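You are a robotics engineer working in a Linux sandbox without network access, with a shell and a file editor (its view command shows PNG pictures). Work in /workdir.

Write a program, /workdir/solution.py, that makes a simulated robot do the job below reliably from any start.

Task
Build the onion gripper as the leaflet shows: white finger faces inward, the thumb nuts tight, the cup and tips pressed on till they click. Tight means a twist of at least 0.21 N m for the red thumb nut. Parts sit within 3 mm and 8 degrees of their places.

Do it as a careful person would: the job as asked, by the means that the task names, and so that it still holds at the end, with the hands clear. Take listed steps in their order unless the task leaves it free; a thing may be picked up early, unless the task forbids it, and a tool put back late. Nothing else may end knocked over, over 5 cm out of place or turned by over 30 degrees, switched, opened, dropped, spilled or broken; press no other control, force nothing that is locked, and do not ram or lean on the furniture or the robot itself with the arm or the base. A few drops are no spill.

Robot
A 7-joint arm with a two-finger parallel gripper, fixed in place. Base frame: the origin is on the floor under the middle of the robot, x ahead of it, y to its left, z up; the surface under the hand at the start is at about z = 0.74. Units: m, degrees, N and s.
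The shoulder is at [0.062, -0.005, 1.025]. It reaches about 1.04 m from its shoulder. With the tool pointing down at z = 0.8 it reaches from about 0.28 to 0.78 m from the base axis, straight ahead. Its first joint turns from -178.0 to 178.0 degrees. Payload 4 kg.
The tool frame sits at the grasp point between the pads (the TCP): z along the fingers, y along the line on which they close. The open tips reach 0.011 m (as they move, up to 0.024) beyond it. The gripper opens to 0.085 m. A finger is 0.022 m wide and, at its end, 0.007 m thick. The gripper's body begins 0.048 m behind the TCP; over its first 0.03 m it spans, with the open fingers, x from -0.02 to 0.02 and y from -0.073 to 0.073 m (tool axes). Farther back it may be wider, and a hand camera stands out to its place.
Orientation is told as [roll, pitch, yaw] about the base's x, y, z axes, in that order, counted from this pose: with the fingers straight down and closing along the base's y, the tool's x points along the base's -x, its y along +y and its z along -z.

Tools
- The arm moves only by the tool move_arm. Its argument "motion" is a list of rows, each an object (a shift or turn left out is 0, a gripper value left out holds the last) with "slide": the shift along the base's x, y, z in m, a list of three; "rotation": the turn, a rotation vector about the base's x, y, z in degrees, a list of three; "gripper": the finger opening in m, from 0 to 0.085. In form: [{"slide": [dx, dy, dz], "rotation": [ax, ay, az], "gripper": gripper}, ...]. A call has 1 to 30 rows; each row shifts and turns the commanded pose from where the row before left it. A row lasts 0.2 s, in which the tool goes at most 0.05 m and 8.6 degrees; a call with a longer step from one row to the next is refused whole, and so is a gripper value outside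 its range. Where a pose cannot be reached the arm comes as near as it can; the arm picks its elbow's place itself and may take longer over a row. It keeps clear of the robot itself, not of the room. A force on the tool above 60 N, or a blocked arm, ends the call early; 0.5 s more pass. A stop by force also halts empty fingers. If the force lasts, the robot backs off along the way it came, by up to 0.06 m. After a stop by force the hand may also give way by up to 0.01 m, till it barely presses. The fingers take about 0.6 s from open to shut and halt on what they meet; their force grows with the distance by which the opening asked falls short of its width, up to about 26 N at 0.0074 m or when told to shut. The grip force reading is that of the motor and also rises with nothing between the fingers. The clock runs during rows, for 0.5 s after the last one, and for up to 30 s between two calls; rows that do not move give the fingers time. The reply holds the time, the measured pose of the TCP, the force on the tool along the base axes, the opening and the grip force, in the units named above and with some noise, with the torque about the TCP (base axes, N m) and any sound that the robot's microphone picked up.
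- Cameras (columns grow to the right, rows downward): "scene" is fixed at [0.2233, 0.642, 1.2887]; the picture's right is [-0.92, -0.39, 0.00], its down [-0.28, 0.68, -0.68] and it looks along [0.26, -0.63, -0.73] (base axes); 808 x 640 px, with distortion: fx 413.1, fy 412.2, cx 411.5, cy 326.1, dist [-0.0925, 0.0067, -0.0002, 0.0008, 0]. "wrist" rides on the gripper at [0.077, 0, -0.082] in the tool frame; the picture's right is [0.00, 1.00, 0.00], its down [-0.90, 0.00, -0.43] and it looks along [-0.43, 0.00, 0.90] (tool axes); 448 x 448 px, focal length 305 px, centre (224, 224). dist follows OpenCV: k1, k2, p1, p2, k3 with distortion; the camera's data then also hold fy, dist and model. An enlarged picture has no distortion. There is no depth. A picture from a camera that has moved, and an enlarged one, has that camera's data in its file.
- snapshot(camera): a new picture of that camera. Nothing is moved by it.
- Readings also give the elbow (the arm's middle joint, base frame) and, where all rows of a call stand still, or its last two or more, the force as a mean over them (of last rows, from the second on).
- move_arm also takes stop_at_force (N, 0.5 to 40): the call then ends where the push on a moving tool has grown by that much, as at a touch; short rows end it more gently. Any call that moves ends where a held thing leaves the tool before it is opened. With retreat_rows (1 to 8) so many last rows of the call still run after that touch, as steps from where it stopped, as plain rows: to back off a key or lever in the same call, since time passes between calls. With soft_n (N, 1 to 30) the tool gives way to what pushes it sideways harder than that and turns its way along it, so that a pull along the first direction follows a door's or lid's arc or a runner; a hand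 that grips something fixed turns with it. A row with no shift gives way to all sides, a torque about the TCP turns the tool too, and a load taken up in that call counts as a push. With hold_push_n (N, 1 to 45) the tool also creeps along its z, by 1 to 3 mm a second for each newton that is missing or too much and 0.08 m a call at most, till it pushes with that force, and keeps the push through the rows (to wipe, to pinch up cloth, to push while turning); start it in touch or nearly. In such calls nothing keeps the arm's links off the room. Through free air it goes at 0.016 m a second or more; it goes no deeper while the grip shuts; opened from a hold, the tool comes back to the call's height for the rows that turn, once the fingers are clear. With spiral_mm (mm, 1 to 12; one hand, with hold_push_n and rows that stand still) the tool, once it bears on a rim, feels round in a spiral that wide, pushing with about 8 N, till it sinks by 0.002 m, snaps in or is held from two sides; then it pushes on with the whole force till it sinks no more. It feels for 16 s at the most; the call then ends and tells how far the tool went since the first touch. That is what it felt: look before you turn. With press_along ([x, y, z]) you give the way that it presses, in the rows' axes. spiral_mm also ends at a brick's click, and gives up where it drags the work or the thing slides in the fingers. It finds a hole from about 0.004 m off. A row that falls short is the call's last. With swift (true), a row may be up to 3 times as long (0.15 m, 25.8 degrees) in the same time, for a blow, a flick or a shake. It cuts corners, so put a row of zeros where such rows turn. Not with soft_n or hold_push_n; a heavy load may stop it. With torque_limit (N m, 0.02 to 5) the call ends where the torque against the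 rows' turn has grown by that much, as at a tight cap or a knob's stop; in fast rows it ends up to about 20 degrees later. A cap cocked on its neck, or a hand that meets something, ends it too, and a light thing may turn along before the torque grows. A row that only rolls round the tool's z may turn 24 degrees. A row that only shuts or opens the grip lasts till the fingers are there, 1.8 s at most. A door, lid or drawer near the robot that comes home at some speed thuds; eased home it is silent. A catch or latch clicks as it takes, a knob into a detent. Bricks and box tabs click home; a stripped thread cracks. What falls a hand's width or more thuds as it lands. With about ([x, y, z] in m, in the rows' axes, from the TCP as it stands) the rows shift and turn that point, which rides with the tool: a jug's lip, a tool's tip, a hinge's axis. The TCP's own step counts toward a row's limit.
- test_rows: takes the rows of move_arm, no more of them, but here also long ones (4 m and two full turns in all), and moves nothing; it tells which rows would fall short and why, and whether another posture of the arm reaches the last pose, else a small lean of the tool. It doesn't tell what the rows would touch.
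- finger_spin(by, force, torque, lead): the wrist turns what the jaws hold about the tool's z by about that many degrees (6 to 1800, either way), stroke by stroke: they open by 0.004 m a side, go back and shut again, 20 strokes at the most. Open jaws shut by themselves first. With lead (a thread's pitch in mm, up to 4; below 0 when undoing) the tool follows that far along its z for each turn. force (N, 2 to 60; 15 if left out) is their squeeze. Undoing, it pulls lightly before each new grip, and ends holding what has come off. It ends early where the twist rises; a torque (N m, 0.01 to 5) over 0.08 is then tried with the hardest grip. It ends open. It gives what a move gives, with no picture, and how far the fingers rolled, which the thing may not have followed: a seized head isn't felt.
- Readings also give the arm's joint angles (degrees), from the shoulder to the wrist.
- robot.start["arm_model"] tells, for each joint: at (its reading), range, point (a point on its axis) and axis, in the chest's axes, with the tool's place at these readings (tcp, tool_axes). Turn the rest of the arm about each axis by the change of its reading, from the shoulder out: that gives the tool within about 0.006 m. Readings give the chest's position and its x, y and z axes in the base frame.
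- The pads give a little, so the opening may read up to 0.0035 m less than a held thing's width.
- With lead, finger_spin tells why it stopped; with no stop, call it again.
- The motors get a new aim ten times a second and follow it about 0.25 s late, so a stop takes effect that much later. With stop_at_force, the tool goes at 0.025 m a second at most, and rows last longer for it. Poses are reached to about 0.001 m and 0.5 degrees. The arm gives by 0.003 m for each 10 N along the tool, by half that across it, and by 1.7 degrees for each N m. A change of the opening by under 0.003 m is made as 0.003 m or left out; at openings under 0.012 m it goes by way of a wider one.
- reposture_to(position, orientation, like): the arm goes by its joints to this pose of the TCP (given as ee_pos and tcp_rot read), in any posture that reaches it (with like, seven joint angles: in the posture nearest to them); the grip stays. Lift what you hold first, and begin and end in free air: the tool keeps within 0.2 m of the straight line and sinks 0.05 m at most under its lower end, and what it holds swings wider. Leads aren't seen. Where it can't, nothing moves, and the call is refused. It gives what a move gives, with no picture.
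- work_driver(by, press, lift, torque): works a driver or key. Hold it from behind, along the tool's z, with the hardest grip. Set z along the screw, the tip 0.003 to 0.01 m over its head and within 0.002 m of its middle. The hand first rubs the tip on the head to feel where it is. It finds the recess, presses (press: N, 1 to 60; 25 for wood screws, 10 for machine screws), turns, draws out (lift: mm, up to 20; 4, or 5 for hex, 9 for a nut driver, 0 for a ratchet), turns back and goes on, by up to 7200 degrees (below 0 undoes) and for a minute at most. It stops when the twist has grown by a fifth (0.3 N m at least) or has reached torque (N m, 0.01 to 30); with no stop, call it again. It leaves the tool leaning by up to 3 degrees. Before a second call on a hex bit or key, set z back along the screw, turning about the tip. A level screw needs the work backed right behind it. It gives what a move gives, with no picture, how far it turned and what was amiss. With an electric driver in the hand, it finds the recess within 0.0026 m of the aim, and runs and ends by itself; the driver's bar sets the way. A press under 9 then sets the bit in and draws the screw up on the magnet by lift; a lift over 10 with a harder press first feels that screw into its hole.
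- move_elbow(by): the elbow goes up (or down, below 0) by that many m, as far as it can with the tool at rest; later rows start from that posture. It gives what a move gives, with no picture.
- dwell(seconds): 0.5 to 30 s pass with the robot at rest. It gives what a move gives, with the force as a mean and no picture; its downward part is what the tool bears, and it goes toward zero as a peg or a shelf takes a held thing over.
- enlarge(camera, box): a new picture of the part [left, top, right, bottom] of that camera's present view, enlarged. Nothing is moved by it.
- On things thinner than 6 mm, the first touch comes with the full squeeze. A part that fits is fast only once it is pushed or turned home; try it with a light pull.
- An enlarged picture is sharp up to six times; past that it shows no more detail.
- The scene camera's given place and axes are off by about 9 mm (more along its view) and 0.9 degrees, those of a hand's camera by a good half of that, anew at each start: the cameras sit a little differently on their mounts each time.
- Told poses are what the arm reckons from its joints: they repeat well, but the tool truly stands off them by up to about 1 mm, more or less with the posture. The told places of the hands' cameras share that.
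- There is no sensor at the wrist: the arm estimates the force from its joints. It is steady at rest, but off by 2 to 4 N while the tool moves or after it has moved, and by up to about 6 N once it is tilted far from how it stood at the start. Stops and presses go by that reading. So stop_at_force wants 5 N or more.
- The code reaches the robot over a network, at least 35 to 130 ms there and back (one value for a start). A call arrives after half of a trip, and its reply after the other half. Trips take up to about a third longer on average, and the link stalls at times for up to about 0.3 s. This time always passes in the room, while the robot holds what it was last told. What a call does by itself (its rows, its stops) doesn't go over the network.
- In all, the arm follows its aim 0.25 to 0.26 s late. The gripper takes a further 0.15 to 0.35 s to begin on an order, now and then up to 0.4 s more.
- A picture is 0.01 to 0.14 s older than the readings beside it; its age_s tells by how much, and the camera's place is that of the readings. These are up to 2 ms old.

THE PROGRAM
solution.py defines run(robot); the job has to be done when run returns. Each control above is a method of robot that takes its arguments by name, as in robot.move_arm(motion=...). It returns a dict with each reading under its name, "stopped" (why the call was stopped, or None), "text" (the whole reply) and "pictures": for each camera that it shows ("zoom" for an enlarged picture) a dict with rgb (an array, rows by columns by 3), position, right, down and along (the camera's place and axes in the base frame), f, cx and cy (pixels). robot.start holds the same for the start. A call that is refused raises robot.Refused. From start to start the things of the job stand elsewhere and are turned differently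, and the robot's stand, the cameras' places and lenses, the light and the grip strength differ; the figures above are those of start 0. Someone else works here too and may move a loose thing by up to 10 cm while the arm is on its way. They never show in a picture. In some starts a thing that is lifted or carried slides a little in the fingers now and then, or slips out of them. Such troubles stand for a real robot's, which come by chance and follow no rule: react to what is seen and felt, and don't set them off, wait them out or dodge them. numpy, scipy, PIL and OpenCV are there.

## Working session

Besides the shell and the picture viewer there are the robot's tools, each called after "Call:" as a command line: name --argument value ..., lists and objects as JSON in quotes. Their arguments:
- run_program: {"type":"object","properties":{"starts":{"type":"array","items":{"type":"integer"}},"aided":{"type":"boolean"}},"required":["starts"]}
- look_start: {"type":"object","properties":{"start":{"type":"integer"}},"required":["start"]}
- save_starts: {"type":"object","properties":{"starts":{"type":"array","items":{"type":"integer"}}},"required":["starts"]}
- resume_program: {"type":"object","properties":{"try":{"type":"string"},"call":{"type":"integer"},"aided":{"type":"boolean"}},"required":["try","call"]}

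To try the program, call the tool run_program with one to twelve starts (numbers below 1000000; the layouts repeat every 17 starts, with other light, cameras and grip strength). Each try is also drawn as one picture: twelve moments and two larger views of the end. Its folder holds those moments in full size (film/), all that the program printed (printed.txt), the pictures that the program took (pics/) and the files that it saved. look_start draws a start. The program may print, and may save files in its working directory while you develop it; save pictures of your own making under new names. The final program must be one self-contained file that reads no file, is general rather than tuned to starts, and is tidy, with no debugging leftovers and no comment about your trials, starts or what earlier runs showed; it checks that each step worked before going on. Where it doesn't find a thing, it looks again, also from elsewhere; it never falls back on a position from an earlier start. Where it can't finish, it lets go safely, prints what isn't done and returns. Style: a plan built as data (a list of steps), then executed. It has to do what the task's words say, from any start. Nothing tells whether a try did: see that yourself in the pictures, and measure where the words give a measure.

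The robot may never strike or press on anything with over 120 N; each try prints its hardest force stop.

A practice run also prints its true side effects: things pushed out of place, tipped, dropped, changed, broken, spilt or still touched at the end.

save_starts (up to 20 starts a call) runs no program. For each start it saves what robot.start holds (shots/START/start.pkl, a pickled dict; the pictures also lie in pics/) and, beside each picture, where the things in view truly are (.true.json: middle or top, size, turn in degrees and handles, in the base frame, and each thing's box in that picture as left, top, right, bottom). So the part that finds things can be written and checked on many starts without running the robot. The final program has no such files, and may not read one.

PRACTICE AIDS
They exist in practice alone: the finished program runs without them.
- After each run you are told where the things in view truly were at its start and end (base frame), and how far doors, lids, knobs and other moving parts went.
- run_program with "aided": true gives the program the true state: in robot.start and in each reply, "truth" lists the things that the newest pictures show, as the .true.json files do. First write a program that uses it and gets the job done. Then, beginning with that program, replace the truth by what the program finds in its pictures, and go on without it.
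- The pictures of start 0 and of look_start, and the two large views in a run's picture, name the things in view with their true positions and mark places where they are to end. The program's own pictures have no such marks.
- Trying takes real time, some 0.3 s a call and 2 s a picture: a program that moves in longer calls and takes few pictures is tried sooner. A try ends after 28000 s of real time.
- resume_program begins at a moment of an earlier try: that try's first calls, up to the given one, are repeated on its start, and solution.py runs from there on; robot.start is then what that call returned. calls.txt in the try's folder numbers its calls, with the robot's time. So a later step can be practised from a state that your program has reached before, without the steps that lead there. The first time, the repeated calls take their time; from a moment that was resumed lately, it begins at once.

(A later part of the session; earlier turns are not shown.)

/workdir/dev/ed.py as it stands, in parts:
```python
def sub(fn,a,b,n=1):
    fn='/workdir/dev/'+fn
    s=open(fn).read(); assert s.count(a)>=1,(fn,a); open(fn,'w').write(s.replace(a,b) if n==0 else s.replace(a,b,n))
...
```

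```bash
cd /workdir; ls runs | tail -12; tail -60 runs/027_start19/notes.txt | cut -c1-260; tail -30 runs/027_start19/calls.txt | cut -c1-260
```

```text
025_start16
025_start2
025_start3
026_start3
027_start17
027_start18
027_start19
027_start21
027_start22
027_start23
027_start24
027_start3
[89 111s] palm [-0.08 -0.34 -0.77] -0.04 0.74
[92 113s] held sleeve [-0.02  0.04  0.09  0.   -0.23  0.  ] 0.9 0.0152
[93 113s] palm [-0.21  0.26 -0.47] 0.1 0.75
[98 117s] settled [-0.18 -0.18 34.5 ] [ 0.25  0.17 -0.07]
[99 122s] down [ 0.08 -0.31  0.32] [ 0.2 -2.4  0.5] True
[102 124s] confirm sleeve [-0.1  -0.25  0.75] 0.0 0.88
[102 124s] STATE state03.pkl call 102
[102 124s] ===== sleeve 2 on
[106 129s] watch A sleeve [701.3 102.6 743.6] 0.0 single [0.7 0.2 2. ] 0.93
[109 133s] watch B sleeve [701.4 102.2 743.8] 0.0 single [ 0.2 -0.1  0.3] 0.97
[111 135s] watch C sleeve [701.6 102.1 744. ] 0.0 single [-0.1 -0.2 -0.2] 0.99
[113 137s] gripped sleeve 0.0152 27.8 lean 0.0
[114 137s] held sleeve [-0.06  0.16 -0.    0.   -0.   -0.  ] 0.98 0.0152
[117 142s] palm [ 0.4   0.55 -0.44] -0.05 0.99
[120 144s] held sleeve [-0.07  0.03  0.08  0.   -0.   -0.  ] 0.94 0.0152
[121 144s] palm [ 0.34 -0.19  0.12] 0.06 1.0
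[122 145s] settled [-0.22  0.23 35.18] [ 0.01 -0.22  0.02]
[123 148s] down [-0.15 -0.19 19.8 ] [-0.4 -2.   1.3] True
[124 155s] felt [-0.22 -1.45 -0.2 ] [-0.7 -1.2  0.5] stopped in row 3: it sank and bears again, or is held from two sides; the commanded pose is now the measured one
[127 157s] confirm sleeve [-0.28  0.75  0.55] 0.0 0.78
[127 157s] STATE state04.pkl call 127
[127 157s] ===== sleeve 3 on
[131 162s] watch A sleeve [732.   42.4 743.6] 0.0 single [0.6 0.4 2. ] 0.91
[134 165s] watch B sleeve [732.7  42.5 745.6] 0.0 single [-0.4 -0.4 -0.8] 0.93
[136 166s] watch C sleeve [732.4  42.1 744.6] 0.0 single [ 0.1 -0.1 -0.2] 1.0
[139 169s] gripped sleeve 0.0156 27.5 lean 0.3
[140 169s] held sleeve [-0.18  0.1  -0.    0.    0.   -0.  ] 0.96 0.0156
[143 174s] palm [-0.42  0.15  0.28] -0.04 1.0
[146 176s] held sleeve [ 0.13  0.03 -0.2   0.    0.07 -0.  ] 0.94 0.0156
[147 176s] palm [ 0.09 -0.44  0.52] 0.03 1.0
[148 177s] settled [ 0.26  0.27 35.3 ] [0.21 0.03 0.03]
[149 182s] down [-0.46  0.18  0.52] [-0.9 -0.9  1.6] True
[152 184s] confirm sleeve [-0.17 -0.34  1.  ] -0.0 0.8
[152 184s] STATE state05.pkl call 152
[152 184s] ===== sleeve 4 on
[156 189s] watch A sleeve [809.1  -7.6 743.6] 0.0 single [0.4 0.  1.9] 0.91
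[159 192s] watch B sleeve [809.6  -7.9 746.2] 0.0 single [-0.3 -0.2 -0.8] 0.96
[161 193s] watch C sleeve [809.3  -8.  744.8] 0.0 single [ 0.1 -0.  -0.1] 0.96
[167 198s] gripped sleeve 0.0149 27.9 lean 12.1
[168 198s] held sleeve [ 1.77  0.12 -0.   -0.    0.    0.  ] 0.54 0.0149
[171 203s] palm [-0.3   0.72  0.31] -0.01 0.97
[174 205s] held sleeve [-0.02  0.01  0.27  0.   -0.12  0.  ] 0.52 0.0149
[174 205s]    slid [-0.09  0.02 -7.35  0.    0.17  0.  ] 0.38
[175 205s] palm [ 0.1  -0.41  0.31] 0.02 0.81
[180 210s] settled [-0.48  0.15 35.39] [ 0.11  0.2  -0.28]
[181 211s] down [ 0.12  0.59 30.9 ] [ 0.3 -1.7  1.2] True
[182 229s] felt [ 0.78  1.7  30.63] [-1.6  2.4  8.8] None
[183 243s] felt [-10.18  14.56  19.52] [-0.5 -2.  -2.2] stopped in row 3: it sank and bears again, or is held from two sides; the commanded pose is now the measured one
[183 243s] SETBACK sleeve 4 on the sleeve did not go in [0.638 0.293 0.825]
[183 243s] STATE setback183.pkl call 183
[188 258s] SETBACK sleeve 4 on row 1 steps farther than a row can; nothing moved [ 0.732 -0.008  0.833]
[188 258s] STATE setback188.pkl call 188
[192 268s] SETBACK sleeve 4 on row 1 steps farther than a row can; nothing moved [ 0.735 -0.008  0.83 ]
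[192 268s] STATE setback192.pkl call 192
[196 276s] SETBACK sleeve 4 on row 1 steps farther than a row can; nothing moved [ 0.727 -0.009  0.844]
[196 276s] STATE setback196.pkl call 196
[200 285s] SETBACK sleeve 4 on row 1 steps farther than a row can; nothing moved [ 0.733 -0.006  0.834]
[200 285s] STATE setback200.pkl call 200
[204 295s] SETBACK sleeve 4 on row 1 steps farther than a row can; nothing moved [ 0.735 -0.008  0.83 ]
[216 323s] STATE state06.pkl call 216
179 208.8 s move_arm
180 209.5 s move_arm
181 211.4 s move_arm
182 228.6 s move_arm
183 242.6 s move_arm
184 249.4 s move_arm
185 250.5 s move_arm
186 257.7 s move_arm
187 258.4 s move_arm
188 260.4 s move_arm
189 267.1 s move_arm
190 267.9 s move_arm
191 269.9 s move_arm
192 275.0 s move_arm
193 275.8 s move_arm
194 277.7 s move_arm
195 284.5 s move_arm
196 285.2 s move_arm
197 287.2 s move_arm
198 294.0 s move_arm
199 294.8 s move_arm
200 296.9 s move_arm
201 303.7 s move_arm
202 304.4 s move_arm
203 306.4 s move_arm
204 312.9 s move_arm
205 313.7 s move_arm
206 315.6 s move_arm
207 322.2 s move_arm
208 323.0 s move_arm
```

```bash
cd /workdir; cat dev/dbg.py dev/head.py dev/ed.py dev/stats.py dev/show.py mont.py
```

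```text
import pickle, sys
from PIL import Image
def load_all(*names):
    g={'__name__':'sol'}
    import types
    m=types.ModuleType('sol'); sys.modules['sol']=m
    src=''.join(open('/workdir/dev/'+n).read() for n in names)
    exec(compile(src,'sol','exec'),m.__dict__)
    return m
def overlay(S,view,shape,pose,scale=2,edges=True,reach=1.0,screens=()):
    import cv2, numpy as np
    im=cv2.resize((np.clip(view.rgb,0,1)*255).astype(np.uint8),None,fx=scale,fy=scale,interpolation=cv2.INTER_CUBIC)
    pts,n,h=S.outline(view,shape,pose)
    for p in view.project(S.carry(pose,pts)): cv2.circle(im,tuple(int(v) for v in p*scale-0.0),1,(255,255,0),-1)
    if edges:
        e=S.find_edges(view,shape,pose,reach)
        for p in e[2]: im[min(int(p[1]*scale),im.shape[0]-1),min(int(p[0]*scale),im.shape[1]-1)]=(255,0,255)
    return im
def tile(ims,n,fn='/workdir/pics/a.png'):
    w=max(i.shape[1] for i in ims); h=max(i.shape[0] for i in ims)
    W=Image.new('RGB',(w*n,h*((len(ims)+n-1)//n)))
    for i,im in enumerate(ims): W.paste(Image.fromarray(im),((i%n)*w,(i//n)*h))
    W.save(fn)
FILES=('a_head.py','b_shapes.py','c_vision.py','d_seek.py','e_arm.py','f_bench.py','g_grips.py','h_build.py')
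import time
class Proxy:
    """counts calls"""
    def __init__(s,robot,n=0): s._r=robot; s.n=n; s.start=robot.start; s.Refused=robot.Refused; s.clock=0
    def __getattr__(s,name):
        f=getattr(s._r,name)
        def call(**k):
            s.n+=1; r=f(**k); s.clock=r.get('clock',s.clock); s.last=r
            for key in r:
                if 'sound' in key or 'heard' in key: s.note('SOUND',key,r[key])
            return r
        return call
    def note(s,*a):
        with open('notes.txt','a') as f: print('[%d %.0fs]'%(s.n,s.clock),*a,file=f)
def kind_of(S,name): return {k.name:k for k in S.KINDS}[name]
def save_state(S,b,P,k,fn):
    KEEP=fn.startswith('setback')
    be=b.bench; T=lambda L:[(t.kind.name,t.pose,t.studied if t.studied and len(L)<99 and KEEP else []) for t in L]
    d={a:v for a,v in be.__dict__.items() if a not in('robot','arm','loose','fitted')}
    pickle.dump(dict(n=P.n,k=k,bench=d,loose=T(be.loose),fitted=T(be.fitted),aim=b.arm.aim,held=T([b.arm.held]) if b.arm.held else None,source=b.source,drawn=b.drawn),open(fn,'wb'))
    P.note('STATE',fn,'call',P.n)
def load_state(S,b,P,fn):
    d=pickle.load(open(fn,'rb')); be=b.bench; T=lambda L:[S.Thing(kind_of(S,n),*p) for n,*p in L]; b.drawn=d.get('drawn',False)
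    be.__dict__.update(d['bench']); be.loose=T(d['loose']); be.fitted=T(d['fitted']); b.arm.aim=d['aim']; P.n=d['n']
    b.arm.held=T(d['held'])[0] if d['held'] else None; b.source=d['source']
    return d['k']
def hook_fits(S,P):
    import cv2, numpy as np, os
    fit0=S.fit; os.makedirs('fits',exist_ok=True); cnt=[0]
    def fit(vs,shape,guess,freedom,reaches=(3.0,1.5,0.8)):
        r=fit0(vs,shape,guess,freedom,reaches); v=vs[0]
        caller=sys._getframe(1).f_code.co_name
        if caller=='<genexpr>' and sys._getframe(3).f_code.co_name=='sight_pin' and getattr(P,'pin_n',0)!=P.n: caller='sight_pin'; P.pin_n=P.n
        if caller not in('seek','<genexpr>','<listcomp>') and len(vs)==1:
            d=dict(v.__dict__); d['rgb']=cv2.imencode('.png',(np.clip(v.rgb,0,1)*255+.5).astype(np.uint8))[1]; d['open']=cv2.imencode('.png',v.open)[1]
            name=[k for k,o in S.__dict__.items() if o is shape or getattr(o,'shape',None) is shape and isinstance(o,S.Kind)]
            cnt[0]+=1
            pickle.dump(dict(view=d,name=name[0] if name else None,shape=None if name else shape.__dict__,guess=guess,freedom=freedom,reaches=reaches,res=r,tool=P.builder.arm.tool,opening=P.builder.arm.opening),open('fits/%04d_%03d_%s_%s.pkl'%(P.n,cnt[0],caller,name[0] if name else 'x'),'wb'))
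        return r
    S.fit=fit
def load_fit(S,fn):
    import cv2, numpy as np
    d=pickle.load(open(fn,'rb')); v=S.View.__new__(S.View); v.__dict__.update(d['view']); v.rgb=cv2.imdecode(v.rgb,1).astype(np.float32)/255
    v.open=cv2.imdecode(v.open,0) if hasattr(v,'open') else np.pad(np.ones((438,438),np.uint8),5)
    if 'screens' in d: v=v.behind(d['screens'])
    d['view']=v
    if d['name']:
        o=getattr(S,d['name']); d['shape']=o.shape if isinstance(o,S.Kind) else o
    else: d['shape']=S.Shape(**d['shape'])
    return d
def load_pic(S,fn,mount=None):
    import json, numpy as np
    p=json.load(open(fn[:-4]+'.json')); p['rgb']=np.array(Image.open(fn).convert('RGB'))
    return S.View(p) if mount is None else S.View(p,mount)
import sys; sys.path.insert(0,'/workdir/dev')
from dbg import *
import traceback, os
S=load_all(*FILES)
from sol import *
def begin(robot,state):
    P=Proxy(robot); S.note=P.note; b=Builder(P); P.builder=b; hook_fits(S,P); load_state(S,b,P,state); return P,b,b.arm,b.bench,P.note
def sub(fn,a,b,n=1):
    fn='/workdir/dev/'+fn
    s=open(fn).read(); assert s.count(a)>=1,(fn,a); open(fn,'w').write(s.replace(a,b) if n==0 else s.replace(a,b,n))
def between(fn,a,b,new):
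    fn='/workdir/dev/'+fn
    s=open(fn).read(); i=s.index(a); j=s.index(b,i) if b else len(s); open(fn,'w').write(s[:i]+new+s[j:])
import sys,glob,re,collections,numpy as np
D=collections.defaultdict(list)
for pat in sys.argv[1:]:
  for fn in glob.glob('/workdir/runs/%s*/notes.txt'%pat):
    step='';prev=''
    for l in open(fn):
        w=l.split()[2:]
        if not w: continue
        if w[0]=='=====': step=w[1]
        try:
            if w[0]=='watch' and len(w)>4: D['watch',w[1],w[2]].append(float(w[-1]))
            elif w[0]=='held': D['held','first' if prev=='gripped' else 'later',w[1]].append(float(w[-2]))
            elif w[0]=='palm' and len(w)<12 and 'mount' not in l: D['palm','hover' if prev=='held' and seen else 'high',step].append(float(w[-1])); seen=True
            elif w[0]=='pin': D['pin',step].append(float(w[-1]))
            elif w[0]=='confirm':
                D['confirm',w[1]].append(float(w[-1])); v=[float(x) for x in l[l.index('[',3)+1:l.rindex(']')].split()]; D['confz',w[1]].append(v[2])
        except ValueError: pass
        if w[0]=='gripped': seen=False
        prev=w[0]
for k in sorted(k for k in D if D[k]):
    v=np.sort(D[k]); print(' '.join(k).ljust(20),len(v),v[:4],'med',np.median(v),'max',v[-1])
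# show.py ncols fits...  : refit with the current code and overlay
import sys; sys.path.insert(0,'/workdir/dev')
from dbg import *
S=load_all(*FILES)
from sol import *
ims=[]
for fn in sys.argv[2:]:
    d=load_fit(S,fn)
    pose,q=fit([d['view']],d['shape'],d['guess'],d['freedom'],d['reaches'])
    c=inverse(d['guess'])@pose
    print(fn.split('/')[-1],'was %.2f now %.2f'%(d['res'][1],q),np.round(c[:3,3]*1000,2),np.round(turn_between(np.eye(4),c),1))
    ims.append(overlay(S,d['view'],d['shape'],pose,1))
if int(sys.argv[1]): tile(ims,int(sys.argv[1]))
import sys
from PIL import Image
out=sys.argv[1]; n=int(sys.argv[2]); fs=sys.argv[3:]
ims=[Image.open(f).convert('RGB') for f in fs]
w=max(i.width for i in ims); h=max(i.height for i in ims)
W=Image.new('RGB',(w*n,h*((len(ims)+n-1)//n)))
for i,im in enumerate(ims): W.paste(im,((i%n)*w,(i//n)*h))
W.save(out)
```

```bash
cd /workdir; ls runs/027_start19/fits | tail -12; python3 dev/show.py 3 runs/027_start19/fits/01{56,59,61,68,74}*.pkl; ls runs/027_start19; ls runs/027_start19/pics | tail -20
```

```text
0140_037_check_held_SLEEVE.pkl
0143_038_fit_top_layer_PALM.pkl
0146_039_check_held_SLEEVE.pkl
0147_040_fit_top_layer_PALM.pkl
0152_041_shown_by_SLEEVE.pkl
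0156_042_watch_SLEEVE.pkl
0159_043_watch_SLEEVE.pkl
0161_044_watch_SLEEVE.pkl
0168_045_check_held_SLEEVE.pkl
0171_046_fit_top_layer_PALM.pkl
0174_047_check_held_SLEEVE.pkl
0175_048_fit_top_layer_PALM.pkl
0156_042_watch_SLEEVE.pkl was 0.91 now 0.90 [0.06 0.36 1.9 ] [0. 0. 0.]
0159_043_watch_SLEEVE.pkl was 0.96 now 0.97 [ 0.25 -0.55  1.88] [0. 0. 0.]
0161_044_watch_SLEEVE.pkl was 0.96 now 0.95 [-0.25 -0.07 -1.51] [0. 0. 0.]
0168_045_check_held_SLEEVE.pkl was 0.54 now 0.56 [ 1.71  0.17 -0.  ] [-0.  0.  0.]
0174_047_check_held_SLEEVE.pkl was 0.52 now 0.53 [-0.01  0.01  0.25] [-0.  -0.1  0. ]
calls.txt
film
film.png
fits
notes.txt
pics
printed.txt
setback183.pkl
setback188.pkl
setback192.pkl
setback196.pkl
setback200.pkl
solution.py
state01.pkl
state02.pkl
state03.pkl
state04.pkl
state05.pkl
state06.pkl
171_wrist.json
171_wrist.png
177_zoom.json
177_zoom.png
180_wrist.json
180_wrist.png
181_zoom.json
181_zoom.png
184_zoom.json
184_zoom.png
187_zoom.json
187_zoom.png
194_zoom.json
194_zoom.png
197_wrist.json
197_wrist.png
201_zoom.json
201_zoom.png
202_wrist.json
202_wrist.png
```

View /workdir/pics/a.png

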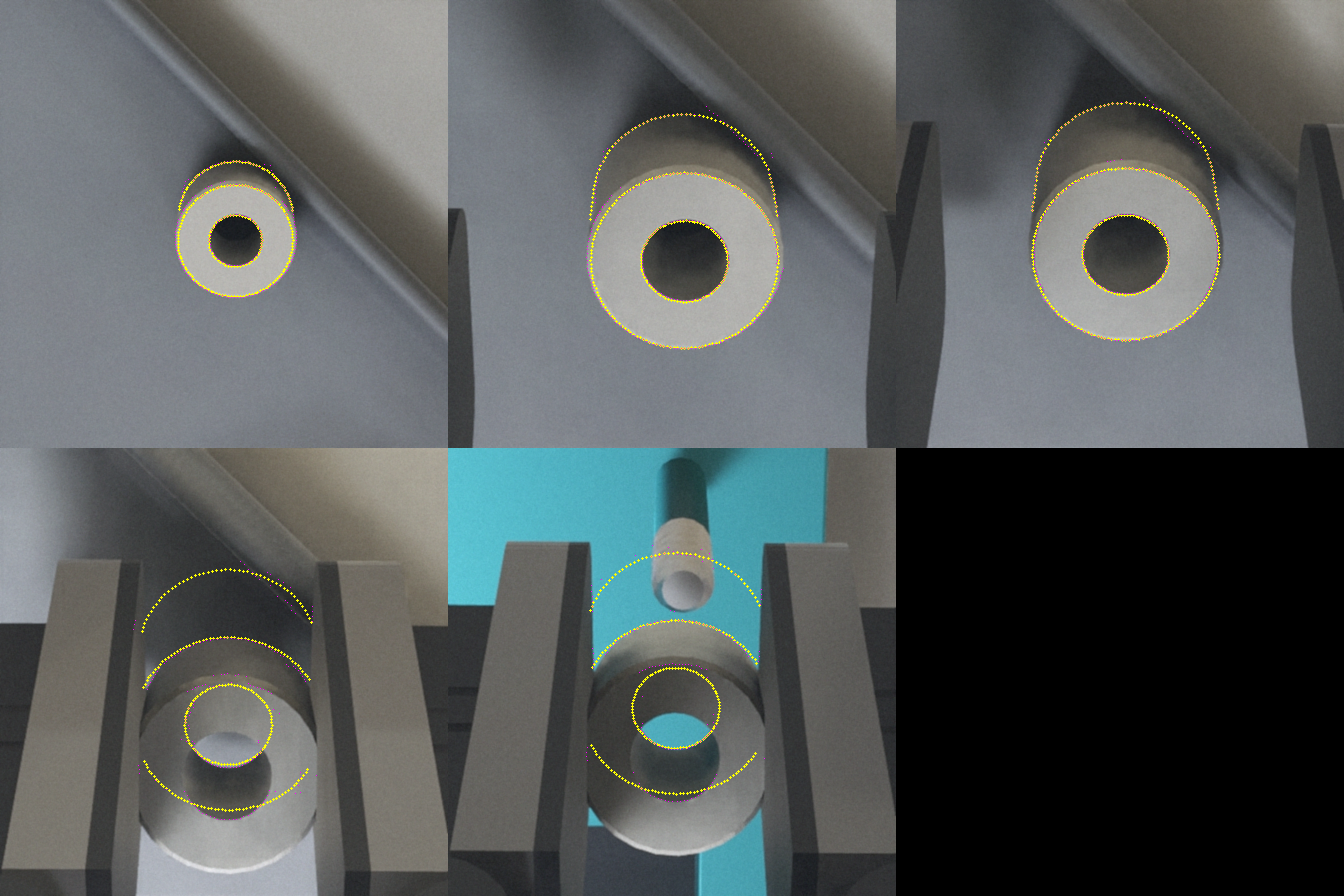

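```bash
cd /workdir; python3 - <<'E'
import sys; sys.path.insert(0,'/workdir/dev')
from ed import *
sub('dbg.py',"""            for key in r:
""","""            with open('trace.txt','a') as t: print(s.n,name,len(k.get('motion',())),{a:b for a,b in k.items() if a!='motion'},r.get('ee_pos'),r.get('tcp_rot'),r.get('contact_force'),r.get('grip_width'),r.get('joint angles'),(r.get('stopped') or '')[:60],file=t)
            for key in r:
""")
E
echo "{'state':'/workdir/runs/027_start19/state05.pkl','until':6}" > dev/cfg.txt; cp dev/sol_dev.py solution.py; grep -h tighten runs/027_*/notes.txt | cut -c1-330
```

```text
[414 533s] tighten 0.05 [0.05, 0.05, 0.14, 0.17, 0.13, 0.07, 0.02, -0.1, 0.16, 0.24, 0.32, 0.3, 0.34, 0.27, 0.26, 0.2, 0.26, 0.09, 0.0, -0.03, -0.16, 0.38, 0.36] 0.0266
[524 702s] tighten 0.03 [0.08, 0.06, -0.04, -0.01, 0.05, 0.08, 0.08, 0.24, 0.24, 0.15, 0.18, 0.1, 0.06, -0.02, 0.09, 0.26, 0.24, 0.29, 0.49] 0.0263
[644 876s] tighten -0.04 [0.02, 0.24, 0.07, 0.11, 0.17, 0.12, 0.07, 0.06, -0.0, 0.13, 0.18, 0.27, 0.32, 0.36, 0.37, 0.34, 0.29, 0.25, 0.3, 0.17, 0.15, 0.05, 0.58, 0.37] 0.0266
[758 1046s] tighten -0.01 [-0.03, 0.04, 0.06, -0.02, 0.08, 0.29, 0.21, 0.04, -0.01, 0.0, 0.14, 0.21, 0.29, 0.26, 0.48, 0.32] 0.0266
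[411 520s] tighten 0.02 [-0.14, 0.07, -0.01, 0.02, 0.15, 0.14, 0.09, 0.01, -0.02, 0.08, 0.12, 0.25, 0.2, 0.33, 0.41, 0.26, 0.24, 0.35, 0.14, 0.11, 0.1, 0.02, -0.16, 0.34, 0.4, 0.2] 0.0273
[527 693s] tighten 0.04 [0.11, -0.12, -0.01, 0.02, 0.22, 0.08, -0.02, -0.04, 0.06, 0.3, 0.22, 0.36, 0.25, 0.28, 0.4, 0.31, 0.16, 0.02, 0.1, -0.08, -0.08, 0.18, 0.4, 0.34] 0.0273
[647 863s] tighten 0.06 [-0.15, -0.12, 0.11, 0.25, 0.13, -0.05, -0.17, -0.27, 0.15, 0.12, 0.27, 0.32, 0.31, 0.18, 0.44, -0.0, -0.01, 0.02, 0.06, -0.12, 0.04, 0.17, 0.25, 0.19, 0.28] 0.0281
[756 1030s] tighten -0.06 [0.1, 0.14, 0.15, 0.17, 0.37, 0.25, 0.24, -0.1, 0.03, 0.31, 0.11, 0.43, 0.41] 0.0265
[408 514s] tighten -0.02 [-0.22, -0.19, -0.07, -0.01, 0.01, 0.19, 0.2, 0.15, 0.27, 0.31, 0.2, -0.04, -0.1, -0.2, 0.28, 0.26, 0.34, 0.24, 0.46, 0.48] 0.0265
[526 684s] tighten -0.14 [0.29, 0.07, 0.12, 0.21, 0.11, 0.24, 0.36, 0.24, 0.15, -0.07, 0.2, 0.39, 0.45] 0.026
[637 856s] tighten -0.15 [0.15, -0.03, -0.12, 0.04, -0.01, 0.03, 0.15, 0.05, 0.02, 0.19, 0.35, 0.2, 0.07, -0.02, -0.06, 0.14, 0.43, 0.43] 0.026
[755 1030s] tighten -0.1 [-0.08, -0.15, -0.13, -0.03, -0.05, -0.06, 0.03, 0.12, 0.16, 0.34, 0.17, 0.29, 0.24, 0.19, -0.1, -0.25, 0.14, 0.27, 0.34, 0.46] 0.026
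[488 617s] tighten -0.02 [-0.08, -0.03, 0.05, 0.05, 0.29, 0.27, 0.13, 0.14, -0.03, -0.1, 0.04, 0.24, 0.2, 0.17, 0.11, 0.26, 0.12, 0.11, 0.14, 0.02, -0.07, -0.05, -0.15, 0.15, 0.41, 0.18, 0.18, 0.15, 0.14, 0.01, -0.08, -0.17, 0.15, 0.3, 0.19, 0.13, 0.2, 0.04] 0.0281
[607 792s] tighten -0.08 [-0.06, 0.01, 0.02, 0.09, 0.18, 0.19, 0.2, 0.12, 0.09, 0.06, 0.0, 0.0, 0.1, -0.01, 0.33, 0.18, 0.4, 0.27, 0.25, 0.17, 0.15, 0.04, 0.13, 0.01, 0.13, 0.44, 0.36] 0.0272
[730 975s] tighten 0.01 [-0.04, 0.11, 0.11, 0.16, 0.23, 0.06, 0.03, -0.19, -0.06, 0.08, 0.27, 0.31, 0.32, 0.18, 0.1, -0.01, 0.05, -0.01, 0.1, -0.14, -0.06, 0.38, 0.19, 0.09, 0.06] 0.0276
[851 1151s] tighten 0.04 [-0.09, -0.19, -0.18, -0.1, -0.06, 0.08, 0.2, -0.02, -0.05, -0.16, 0.13, 0.22, 0.22, 0.37, 0.26, 0.29, 0.15, 0.13, -0.05, 0.03, -0.12, -0.2, -0.25, 0.22, 0.21, 0.13] 0.0276
[406 513s] tighten -0.02 [0.03, 0.04, -0.03, 0.01, -0.0, 0.08, 0.22, 0.22, 0.25, 0.16, 0.43, 0.41] 0.0259
[515 674s] tighten -0.06 [0.07, 0.06, 0.12, 0.11, 0.13, 0.13, 0.1, 0.06, 0.23, 0.17, 0.29, 0.08, 0.23, -0.05, 0.21, 0.46, 0.49] 0.0259
[624 837s] tighten -0.02 [0.09, 0.01, -0.07, 0.01, 0.25, 0.16, 0.09, 0.13, 0.19, 0.17, 0.43, 0.19, 0.08, 0.09, 0.04, 0.47, 0.51] 0.0259
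[738 1008s] tighten -0.0 [-0.04, 0.1, -0.06, -0.01, -0.05, 0.03, 0.19, 0.15, 0.01, 0.26, 0.25, 0.17, 0.24, 0.13, -0.02, 0.27, 0.35, 0.45] 0.0259
[443 564s] tighten -0.11 [0.14, 0.07, 0.02, 0.03, 0.06, 0.11, 0.19, 0.12, 0.22, 0.26, 0.22, 0.19, 0.15, 0.05, 0.22, 0.33, 0.36, 0.36, 0.46] 0.0265
[561 731s] tighten -0.05 [0.08, 0.02, -0.01, 0.08, 0.19, 0.12, 0.22, -0.0, -0.04, 0.12, 0.24, 0.32, 0.32, 0.31, 0.23, 0.42, 0.36] 0.0276
[671 900s] tighten -0.07 [0.27, 0.06, 0.05, -0.11, 0.12, 0.07, 0.15, 0.08, 0.13, 0.15, 0.28, 0.21, 0.15, 0.11, 0.06, -0.08, 0.24, 0.33, 0.39, 0.45] 0.0265
[773 1062s] tighten -0.04 [0.03, 0.04, -0.06, 0.02, 0.02, 0.2, 0.08, 0.16, 0.1, 0.16, 0.2, 0.34, 0.45] 0.0265
[431 573s] tighten -0.09 [0.09, 0.03, 0.17, 0.28, -0.05, 0.03, -0.06, -0.25, 0.35, 0.15, 0.36, 0.36, 0.28, 0.44, 0.29, 0.09, 0.25, 0.24, 0.03, -0.1, -0.27, 0.26, 0.36] 0.0269
[534 737s] tighten -0.14 [0.21, 0.21, 0.09, -0.0, 0.26, 0.17, 0.23, 0.17, 0.16, 0.27, 0.3, 0.21, 0.35, 0.43] 0.0264
[651 916s] tighten -0.13 [0.03, 0.17, 0.22, 0.15, 0.08, -0.02, 0.26, 0.09, 0.22, 0.12, -0.08, 0.13, 0.32, 0.26, 0.31, 0.43, 0.29, 0.24, 0.1, 0.24, 0.22, -0.08, 0.01, 0.02, 0.37, 0.44] 0.0272
[775 1108s] tighten -0.09 [0.13, 0.15, 0.13, 0.14, 0.14, -0.01, -0.24, 0.11, 0.1, 0.26, 0.19, 0.2, 0.37, 0.27, 0.3, 0.12, 0.11, 0.11, -0.13, 0.11, 0.49, 0.15, 0.33, 0.26, 0.08] 0.0281
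```

Call:
resume_program --try "027_start19" --call 152

```text
start 19: the program ran to its end; ended at 285 s after 55 calls; force stops 0; side effects: grip sleeve3 is still touched; picture: runs/028_start19/film.png
truly, at the start (base frame, m): gripper palm middle [0.571, 0.299, 0.774], turned 29.0 degrees; bellows finger middle [0.256, 0.5, 0.791], turned -88.0 degrees; bellows finger middle [0.435, 0.586, 0.791], turned -71.0 degrees; bellows finger middle [0.449, 0.523, 0.791], turned -43.0 degrees; bellows finger middle [0.494, 0.481, 0.791], turned -43.0 degrees; spacer sleeve middle [0.658, 0.146, 0.751], turned -45.0 degrees; spacer sleeve middle [0.701, 0.102, 0.751], turned -45.0 degrees; spacer sleeve middle [0.732, 0.042, 0.751], turned -68.0 degrees; spacer sleeve middle [0.809, -0.008, 0.751], turned 71.0 degrees; suction stem middle [0.292, 0.537, 0.775], turned 142.0 degrees; clamp plate middle [0.811, 0.168, 0.761], turned -45.0 degrees; red thumb nut middle [0.617, 0.105, 0.752], turned -45.0 degrees; finger tip middle [0.369, 0.488, 0.756], turned 48.0 degrees; red thumb nut middle [0.66, 0.061, 0.752], turned -45.0 degrees; finger tip middle [0.354, 0.583, 0.756], turned 0.0 degrees; red thumb nut middle [0.704, 0.017, 0.752], turned -45.0 degrees
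truly, at the end (base frame, m): gripper palm middle [0.571, 0.299, 0.774], turned 29.0 degrees; bellows finger middle [0.256, 0.5, 0.791], turned -88.0 degrees; bellows finger middle [0.435, 0.586, 0.791], turned -71.0 degrees; bellows finger middle [0.449, 0.523, 0.791], turned -43.0 degrees; bellows finger middle [0.494, 0.481, 0.791], turned -43.0 degrees; spacer sleeve middle [0.593, 0.378, 0.783], turned -36.0 degrees; spacer sleeve middle [0.493, 0.321, 0.783], turned -37.0 degrees; spacer sleeve middle [0.549, 0.221, 0.783], turned -70.0 degrees; spacer sleeve middle [0.733, -0.007, 0.812], turned -113.0 degrees; suction stem middle [0.571, 0.299, 0.795], turned 111.0 degrees; clamp plate middle [0.811, 0.168, 0.761], turned -45.0 degrees; red thumb nut middle [0.617, 0.105, 0.752], turned -45.0 degrees; finger tip middle [0.369, 0.488, 0.756], turned 48.0 degrees; red thumb nut middle [0.66, 0.061, 0.752], turned -45.0 degrees; finger tip middle [0.354, 0.583, 0.756], turned 0.0 degrees; red thumb nut middle [0.704, 0.017, 0.752], turned -45.0 degrees
sleeve 4 on: the sleeve has shifted in the hand
sleeve 4 on: row 1 steps farther than a row can; nothing moved
sleeve 4 on: row 1 steps farther than a row can; nothing moved
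sleeve 4 on: row 1 steps farther than a row can; nothing moved
sleeve 4 on: row 1 steps farther than a row can; nothing moved
sleeve 4 on: row 1 steps farther than a row can; nothing moved
GAVE UP at sleeve 4 on
letting go: row 1 steps farther than a row can; nothing moved
letting go: row 1 steps farther than a row can; nothing moved
letting go: row 1 steps farther than a row can; nothing moved
real 70 cpu 2
```

```bash
cd /workdir; head -24 runs/028_start19/trace.txt | cut -c1-260; cat runs/028_start19/notes.txt | head -12; tail -12 runs/027_start3/printed.txt; grep -B14 -A22 SETBACK runs/027_start3/notes.txt | cut -c1-250
```

```text
153 move_arm 3 {} [0.5491, 0.2205, 0.8888] [0.1, 0.1, -150.7] [0.0, -1.4, 0.5] 0.0296 [26.9, 38.6, 4.6, 81.1, -3.2, 60.3, 7.6] 
154 move_arm 11 {} [0.805, -0.008, 0.8876] [0.3, 11.7, -179.8] [-0.5, -1.0, -0.7] 0.0296 [2.1, 61.5, 10.3, 35.1, -9.6, 72.2, 4.1] 
155 snapshot 0 {'camera': 'wrist'} None None None None None 
156 enlarge 0 {'camera': 'wrist', 'box': [185, 186, 261, 262]} None None None None None 
157 move_arm 1 {} [0.805, -0.0083, 0.888] [0.5, 11.9, -179.8] [-1.4, -0.9, -0.7] 0.0296 [2.2, 61.2, 10.4, 35.5, -9.5, 71.9, 4.1] 
158 move_arm 5 {} [0.8053, -0.0077, 0.7941] [0.2, 12.2, -179.9] [-0.1, -1.7, -1.3] 0.0296 [2.3, 65.5, 9.4, 43.7, -10.0, 59.2, 5.0] 
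159 enlarge 0 {'camera': 'wrist', 'box': [185, 231, 261, 307]} None None None None None 
160 move_arm 5 {'stop_at_force': 7} [0.8056, -0.007, 0.7764] [0.2, 12.1, -179.9] [1.0, -1.1, -1.7] 0.0296 [2.3, 66.7, 9.3, 44.3, -10.0, 57.4, 5.1] 
161 enlarge 0 {'camera': 'wrist', 'box': [182, 243, 268, 329]} None None None None None 
162 move_arm 1 {} [0.8059, -0.0075, 0.7757] [-0.1, 12.2, 179.7] [1.6, -0.5, 0.9] 0.0296 [2.2, 66.8, 9.2, 44.3, -10.2, 57.3, 4.9] 
163 move_arm 1 {} [0.8057, -0.0074, 0.7756] [0.0, 12.3, 179.8] [2.0, -0.4, 1.4] 0.0296 [2.2, 66.7, 9.2, 44.5, -10.2, 57.0, 5.0] 
164 move_arm 1 {} [0.8057, -0.0074, 0.7755] [-0.1, 11.7, 179.8] [0.7, -0.7, 2.1] 0.0296 [2.1, 67.2, 9.2, 43.2, -10.2, 58.4, 4.9] 
165 move_arm 1 {} [0.8054, -0.0075, 0.7754] [0.1, 12.0, -179.7] [-0.1, -1.2, 4.0] 0.03 [2.2, 66.9, 9.1, 44.1, -10.0, 57.5, 5.4] 
166 move_arm 1 {} [0.8054, -0.0074, 0.7754] [0.1, 12.0, -179.7] [0.3, -1.1, 3.5] 0.0296 [2.2, 66.9, 9.1, 44.0, -10.0, 57.6, 5.3] 
167 move_arm 1 {} [0.8052, -0.0112, 0.7757] [0.3, 12.2, 179.8] [-0.2, -2.8, 5.2] 0.0149 [2.2, 66.7, 9.4, 44.4, -10.0, 57.2, 4.9] 
168 enlarge 0 {'camera': 'wrist', 'box': [180, 243, 266, 328]} None None None None None 
169 move_arm 2 {} [0.8044, -0.0086, 0.7856] [0.1, 12.0, 179.8] [0.9, -2.0, -0.4] 0.0149 [2.2, 66.0, 9.3, 44.1, -9.9, 58.5, 4.8] 
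170 move_arm 15 {} [0.6469, 0.276, 0.8905] [0.1, 12.3, -150.5] [2.0, -0.6, -2.0] 0.0149 [26.8, 44.8, 4.3, 69.7, -5.1, 53.5, 8.0] 
171 snapshot 0 {'camera': 'wrist'} None None None None None 
172 move_arm 1 {} [0.6471, 0.2758, 0.8907] [0.1, 12.2, -150.5] [2.1, -0.8, -1.9] 0.0149 [26.8, 44.8, 4.4, 69.7, -5.1, 53.5, 8.0] 
173 move_arm 3 {} [0.6466, 0.2756, 0.8519] [0.1, 12.3, -150.6] [-0.5, -1.7, 0.5] 0.0149 [26.7, 47.3, 4.0, 72.5, -5.3, 48.2, 8.3] 
174 enlarge 0 {'camera': 'wrist', 'box': [180, 243, 266, 328]} None None None None None 
175 move_arm 30 {} [0.7083, -0.0068, 0.8769] [0.4, 11.9, 0.2] [0.7, -1.4, 1.5] 0.0149 [4.3, 72.0, 43.3, 16.1, -39.9, 107.9, -172.8] 
176 move_arm 6 {} [0.7146, -0.0063, 0.872] [0.4, 11.9, 0.3] [-0.3, -1.6, -0.7] 0.0149 [1.6, 75.3, 42.5, 7.1, -41.1, 111.4, -176.4] 
[152 0s] STATE state05.pkl call 152
[152 0s] ===== sleeve 4 on
[156 188s] watch A sleeve [809.   -7.7 743.6] 0.0 single [0.4 0.  2. ] 0.88
[159 192s] watch B sleeve [809.6  -7.8 746.5] 0.0 single [-0.6 -0.1 -1.4] 0.94
[161 193s] watch C sleeve [809.2  -7.7 744.8] 0.0 single [0.2 0.  0. ] 0.96
[167 198s] gripped sleeve 0.0149 27.6 lean 12.2
[168 198s] held sleeve [-0.93 -0.02  0.   -0.    0.   -0.  ] 0.44 0.0149
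[171 203s] palm [-0.33  0.26  0.05] -0.0 0.98
[174 205s] held sleeve [-0.18  0.15 -2.62 -0.   -0.79 -0.  ] 0.46 0.0149
[174 205s]    slid [-0.06  0.14 -3.67 -0.   -0.31  0.  ] 0.5
[174 205s] SETBACK sleeve 4 on the sleeve has shifted in the hand [0.647 0.276 0.852]
[174 205s] STATE setback174.pkl call 174
tip 2 on: the tip did not click
real 1165 cpu 52
[840 1180s] confirm tip [0.05 0.02 0.95] -0.0 1.0
[840 1180s] STATE state22.pkl call 840
[840 1180s] ===== tip 2 on
[844 1186s] watch A tip [431.9 331.8 744.3] 0.0 single [-0.2 -0.2 -0.9] 1.0
[847 1191s] watch B tip [431.9 331.7 744. ] 0.0 single [0.2 0.  0.2] 0.99
[849 1193s] watch C tip [432.1 331.8 744.6] 0.0 single [ 0.  -0.1  0.4] 0.92
[855 1199s] gripped tip 0.0228 22.7 lean 0.3
[856 1199s] held tip [ 0.63  0.19  0.   -0.    0.   -0.  ] 0.91 0.0228
[859 1205s] palm [-0.09 -0.06  0.33] -0.12 0.93
[862 1207s] held tip [-0.13  0.    0.21 -0.    0.11 -0.  ] 0.97 0.0228
[863 1207s] pin [-0.51  0.69  0.  ] 0.78
[864 1208s] settled [-0.24  0.22 11.41] [-0.17 -0.26 -0.14]
[865 1211s] down [-0.1   0.13  1.93] [1.9 0.7 4.1] True
[880 1223s] no click [8.2, 11.0, 14.3, 18.4, 19.4, 19.2, 18.9, 18.6, 18.8, 18.9, 19.7, 18.4, 18.4, 18.2, 18.6] -25.275781203111357
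[880 1223s] SETBACK tip 2 on the tip did not click [0.598 0.281 0.854]
[880 1223s] STATE setback880.pkl call 880
[889 1246s] palm near [0.5694 0.2389 0.741 ] -32.9 0.89
[894 1251s] guess tip 0.93 [0.434 0.332 0.744]
[902 1263s] studied tip [434.2 331.5 756.6] lean 0 0 0.86
[905 1270s] watch A tip [374.1 419.1 744.3] 0.0 single [-0.1 -0.2 -0.8] 1.0
[908 1275s] watch B tip [374.1 419.1 744.8] 0.0 single [-0.  -0.3 -0.3] 1.0
[910 1277s] watch C tip [374.1 419.1 744.7] 0.0 single [-0.  -0.  -0.1] 0.99
[912 1280s] gripped tip 0.0228 22.1 lean 0.2
[913 1280s] held tip [ 0.68  0.1   0.   -0.    0.    0.  ] 0.92 0.0228
[916 1286s] palm [0.02 0.54 0.5 ] -0.06 0.94
[919 1288s] held tip [-0.11 -0.    0.25 -0.    0.11  0.  ] 0.94 0.0228
[920 1288s] pin [-0.88  0.25  0.  ] 0.78
[921 1289s] settled [-0.11  0.08 11.07] [ 0.02  0.22 -0.31]
[922 1292s] down [0.08 0.2  1.79] [ 1.8 -0.2  4.1] True
[928 1296s] SOUND heard snap
[928 1296s] clicked [8.2, 10.7, 13.9, 18.0, 19.1, 19.0] -2.5
[932 1300s] confirm tip [ 0.03 -0.25  0.52] 0.0 0.99
[932 1300s] STATE state23.pkl call 932
[932 1300s] ===== tip 3 on
[936 1306s] watch A tip [434.1 331.6 744.6] 0.0 single [-0.2 -0.2 -1.3] 1.0
[939 1311s] watch B tip [434.  331.5 744.4] 0.0 single [-0.2 -0.1 -0.2] 0.97
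[941 1313s] watch C tip [434.  331.5 744.7] 0.0 single [-0.2 -0.2 -0.2] 0.91
```

```bash
cd /workdir; python3 dev/stats.py 027; for s in 17 18 21 22 23 24 3; do echo $s $(grep -m1 "gripped nut" runs/027_start$s/notes.txt); done; grep -n "STATE state1[2-4]" runs/027_start22/notes.txt runs/027_start23/notes.txt; grep -A24 "nut 1 tight" runs/027_start22/notes.txt | cut -c1-200; python3 -c "
import json;d=json.load(open('/workdir/shots/0/pics/000_scene.true.json'));print(json.dumps(d)[:900])"
```

```text
confirm cup          7 [0.92 0.93 0.93 0.94] med 0.94 max 0.96
confirm finger       28 [0.75 0.79 0.79 0.8 ] med 0.845 max 1.0
confirm nut          56 [0.7  0.76 0.77 0.77] med 0.855 max 0.91
confirm plate        7 [0.94 0.95 0.96 0.96] med 0.96 max 0.97
confirm sleeve       31 [0.76 0.77 0.78 0.78] med 0.85 max 0.93
confirm stem         8 [0.93 0.97 0.97 0.98] med 0.98 max 0.98
confirm tip          28 [0.94 0.96 0.99 0.99] med 1.0 max 1.0
confz cup            7 [0.18 0.23 0.27 0.29] med 0.29 max 0.99
confz finger         28 [-1.08 -0.89 -0.29 -0.28] med 0.24 max 1.87
confz nut            56 [-0.44 -0.35 -0.32 -0.28] med 0.31 max 1.37
confz plate          7 [-0.05  0.18  0.72  0.73] med 0.73 max 1.18
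confz sleeve         31 [-0.18 -0.17 -0.08  0.09] med 0.72 max 1.7
confz stem           8 [0.47 0.58 0.68 0.74] med 0.76 max 1.52
confz tip            28 [0.14 0.17 0.28 0.34] med 0.58 max 0.95
held first cup       7 [0.8  0.81 0.84 0.85] med 0.85 max 0.93
held first finger    28 [0.76 0.77 0.8  0.8 ] med 0.865 max 0.97
held first nut       28 [0.65 0.66 0.67 0.67] med 0.78 max 0.87
held first plate     8 [0.99 1.   1.   1.  ] med 1.0 max 1.0
held first sleeve    32 [0.54 0.85 0.89 0.9 ] med 0.97 max 1.0
held first stem      8 [0.76 0.77 0.82 0.85] med 0.89 max 0.98
held first tip       29 [0.82 0.83 0.85 0.85] med 0.89 max 0.93
held later cup       7 [0.84 0.85 0.87 0.87] med 0.87 max 0.93
held later finger    28 [0.64 0.72 0.73 0.75] med 0.865 max 0.99
held later nut       28 [0.71 0.72 0.73 0.73] med 0.795 max 0.86
held later plate     21 [0.81 0.81 0.84 0.85] med 0.94 max 1.0
held later sleeve    32 [0.52 0.85 0.87 0.87] med 0.915 max 0.95
held later stem      8 [0.84 0.9  0.93 0.94] med 0.945 max 0.97
held later tip       29 [0.78 0.84 0.85 0.85] med 0.92 max 0.99
palm high cup        7 [0.95 0.95 0.95 0.95] med 0.95 max 0.99
palm high find       16 [0.98 0.99 0.99 0.99] med 0.99 max 1.0
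palm high finger     32 [0.77 0.86 0.95 0.96] med 0.99 max 1.0
palm high nut        28 [0.79 0.81 0.82 0.83] med 0.915 max 1.0
palm high plate      7 [0.76 0.9  0.95 1.  ] med 1.0 max 1.0
palm high sleeve     33 [0.74 0.75 0.75 0.76] med 0.97 max 1.0
palm high stem       8 [0.92 0.95 0.98 0.99] med 0.99 max 0.99
palm high tip        30 [0.65 0.76 0.89 0.92] med 0.95 max 0.99
palm hover finger    24 [0.63 0.72 0.75 0.76] med 0.975 max 1.0
palm hover sleeve    31 [0.71 0.72 0.72 0.73] med 0.96 max 1.0
palm hover stem      8 [0.89 0.97 0.99 0.99] med 0.99 max 0.99
pin cup              7 [0.9  0.93 0.96 0.97] med 0.97 max 0.98
pin nut              28 [0.91 0.91 0.94 0.94] med 0.98 max 1.0
pin tip              29 [0.71 0.71 0.72 0.72] med 0.79 max 0.91
watch A cup          7 [0.94 0.95 0.98 0.99] med 0.99 max 1.0
watch A finger       28 [0.87 0.89 0.9  0.92] med 0.99 max 1.0
watch A nut          28 [0.67 0.68 0.68 0.69] med 0.7 max 0.77
watch A plate        8 [1. 1. 1. 1.] med 1.0 max 1.0
watch A sleeve       33 [0.9  0.91 0.91 0.91] med 0.95 max 0.99
watch A stem         8 [0.91 0.92 0.94 0.94] med 0.945 max 0.95
watch A tip          29 [1. 1. 1. 1.] med 1.0 max 1.0
watch B cup          7 [0.86 0.96 0.96 0.97] med 0.97 max 0.99
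watch B finger       28 [0.8  0.83 0.84 0.86] med 0.975 max 1.0
watch B nut          28 [0.74 0.75 0.75 0.76] med 0.845 max 0.9
watch B plate        8 [0.99 1.   1.   1.  ] med 1.0 max 1.0
watch B sleeve       33 [0.   0.84 0.9  0.92] med 0.96 max 0.99
watch B stem         8 [0.89 0.94 0.94 0.95] med 0.955 max 0.98
watch B tip          29 [0.97 0.99 0.99 0.99] med 1.0 max 1.0
watch C cup          7 [0.92 0.94 0.95 0.95] med 0.95 max 0.97
watch C finger       28 [0.78 0.8  0.85 0.86] med 0.945 max 0.98
watch C nut          28 [0.77 0.77 0.8  0.81] med 0.86 max 0.9
watch C sleeve       32 [0.87 0.91 0.92 0.96] med 1.0 max 1.0
watch C stem         8 [0.93 0.94 0.94 0.95] med 0.965 max 0.98
watch C tip          29 [0.67 0.84 0.86 0.86] med 0.94 max 1.0
watch plate [810.7   1 [1.] med 1.0 max 1.0
watch plate [847.    1 [1.] med 1.0 max 1.0
17 [317 374s] gripped nut 0.0281 26.0 lean 0.0
18 [305 360s] gripped nut 0.0281 24.8 lean 0.3
21 [305 355s] gripped nut 0.0279 39.7 lean 0.1
22 [374 429s] gripped nut 0.0281 23.7 lean 0.2
23 [319 367s] gripped nut 0.0281 42.6 lean 0.0
24 [341 405s] gripped nut 0.028 25.8 lean 0.1
3 [332 404s] gripped nut 0.0281 23.0 lean 0.1
runs/027_start22/notes.txt:156:[363 418s] STATE state12.pkl call 363
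runs/027_start22/notes.txt:169:[387 442s] STATE state13.pkl call 387
runs/027_start22/notes.txt:182:[491 619s] STATE state14.pkl call 491
runs/027_start23/notes.txt:141:[307 355s] STATE state12.pkl call 307
runs/027_start23/notes.txt:154:[334 382s] STATE state13.pkl call 334
runs/027_start23/notes.txt:167:[409 515s] STATE state14.pkl call 409
[387 442s] ===== nut 1 tight
[387 442s] stroke 270 0.0 315.0
[397 464s] turned 270 [0.2 0.8 3.3] 0.026 [-1.   1.6  4.9] 0.03 
[403 478s] turned 541 [0.1 0.6 2.1] 0.026 [-0.6 -1.   1.5] -0.05 
[408 493s] turned 811 [-0.   0.2  2.3] 0.026 [ 0.3 -1.3  0.8] -0.08 
[413 509s] turned 1081 [-0.2  0.4  0.9] 0.026 [ 1.3 -1.1 -2. ] -0.1 
[418 522s] turned 1351 [0.1 0.7 0.8] 0.026 [ 1.8  2.4 -0.1] 0.02 
[424 538s] turned 1621 [ 0.1  0.1 -0.6] 0.026 [-0.1  1.3 -3. ] -0.01 
[429 554s] turned 1891 [ 0.2  0.2 -0. ] 0.026 [ 0.7 -1.5  0.5] -0.05 
[434 570s] turned 2140 [-0.  -0.5 -0.6] 0.026 [-0.5 -0.7  0.3] -0.1 
[488 617s] tighten -0.02 [-0.08, -0.03, 0.05, 0.05, 0.29, 0.27, 0.13, 0.14, -0.03, -0.1, 0.04, 0.24, 0.2, 0.17, 0.11, 0.26, 0.12, 0.11, 0.14, 0.02, -0.07, -0.05, -0.15, 0.15, 0.41, 0.18, 0.18, 0.15, 0
[491 619s] confirm nut [ 0.08  0.46 -0.1 ] -0.0 0.7
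[491 619s] STATE state14.pkl call 491
[491 619s] ===== nut 2 on
[495 624s] watch A nut [747.7 -26.7 743.7] 0.0 single [ 0. -0.  0.] 0.69
[498 627s] watch B nut [747.9 -26.8 744.4] 0.0 single [ 0.1 -0.1  0.1] 0.78
[500 629s] watch C nut [747.9 -26.7 744.2] 0.0 single [0.4 0.2 0.4] 0.81
[502 631s] gripped nut 0.0281 23.7 lean 0.1
[503 631s] held nut [ 0.06 -0.04 -0.    0.    0.    0.  ] 0.71 0.0281
[506 636s] palm [-0.45 -0.18  0.37] -0.61 0.93
[509 638s] held nut [ 0.02  0.02 -0.02  0.   -0.09  0.  ] 0.71 0.0281
[509 638s]    slid [ 0.06  0.02 -0.1   0.   -0.06  0.  ] 0.71
[510 638s] pin [-0.06 -0.21  0.  ] 0.99
[511 640s] settled [0.07 0.24 8.71] [ 0.   -0.01 -0.04]
[512 641s] down [-0.13  0.34  0.43] [ 1.8  0.9 -0.1] True
{"time_s": 0.0, "things": [{"name": "gripper palm", "centre": [0.466, 0.235, 0.774], "size": [0.15, 0.15, 0.068], "yaw": -60.0, "tilt": 0, "foot_top_z": [0.74, 0.808], "box": [326, 290, 423, 381]}, {"name": "bellows finger", "centre": [0.314, 0.528, 0.791], "size": [0.032, 0.026, 0.094], "yaw": 67.0, "tilt": 0, "foot_top_z": [0.744, 0.838], "box": [364, 517, 400, 565]}, {"name": "bellows finger", "centre": [0.218, 0.472, 0.791], "size": [0.032, 0.026, 0.094], "yaw": -65.0, "tilt": 0, "foot_top_z": [0.744, 0.838], "box": [463, 504, 492, 547]}, {"name": "bellows finger", "centre": [0.34, 0.473, 0.791], "size": [0.032, 0.026, 0.094], "yaw": -40.0, "tilt": 0, "foot_top_z": [0.744, 0.838], "box": [367, 464, 397, 513]}, {"name": "bellows finger", "centre": [0.387, 0.433, 0.791], "size": [0.032, 0.026, 0.094], "yaw": -40.0, "tilt": 0, "foot_top_z": [0.744, 0.838], "box": [348, 422, 376, 471]}, 
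```

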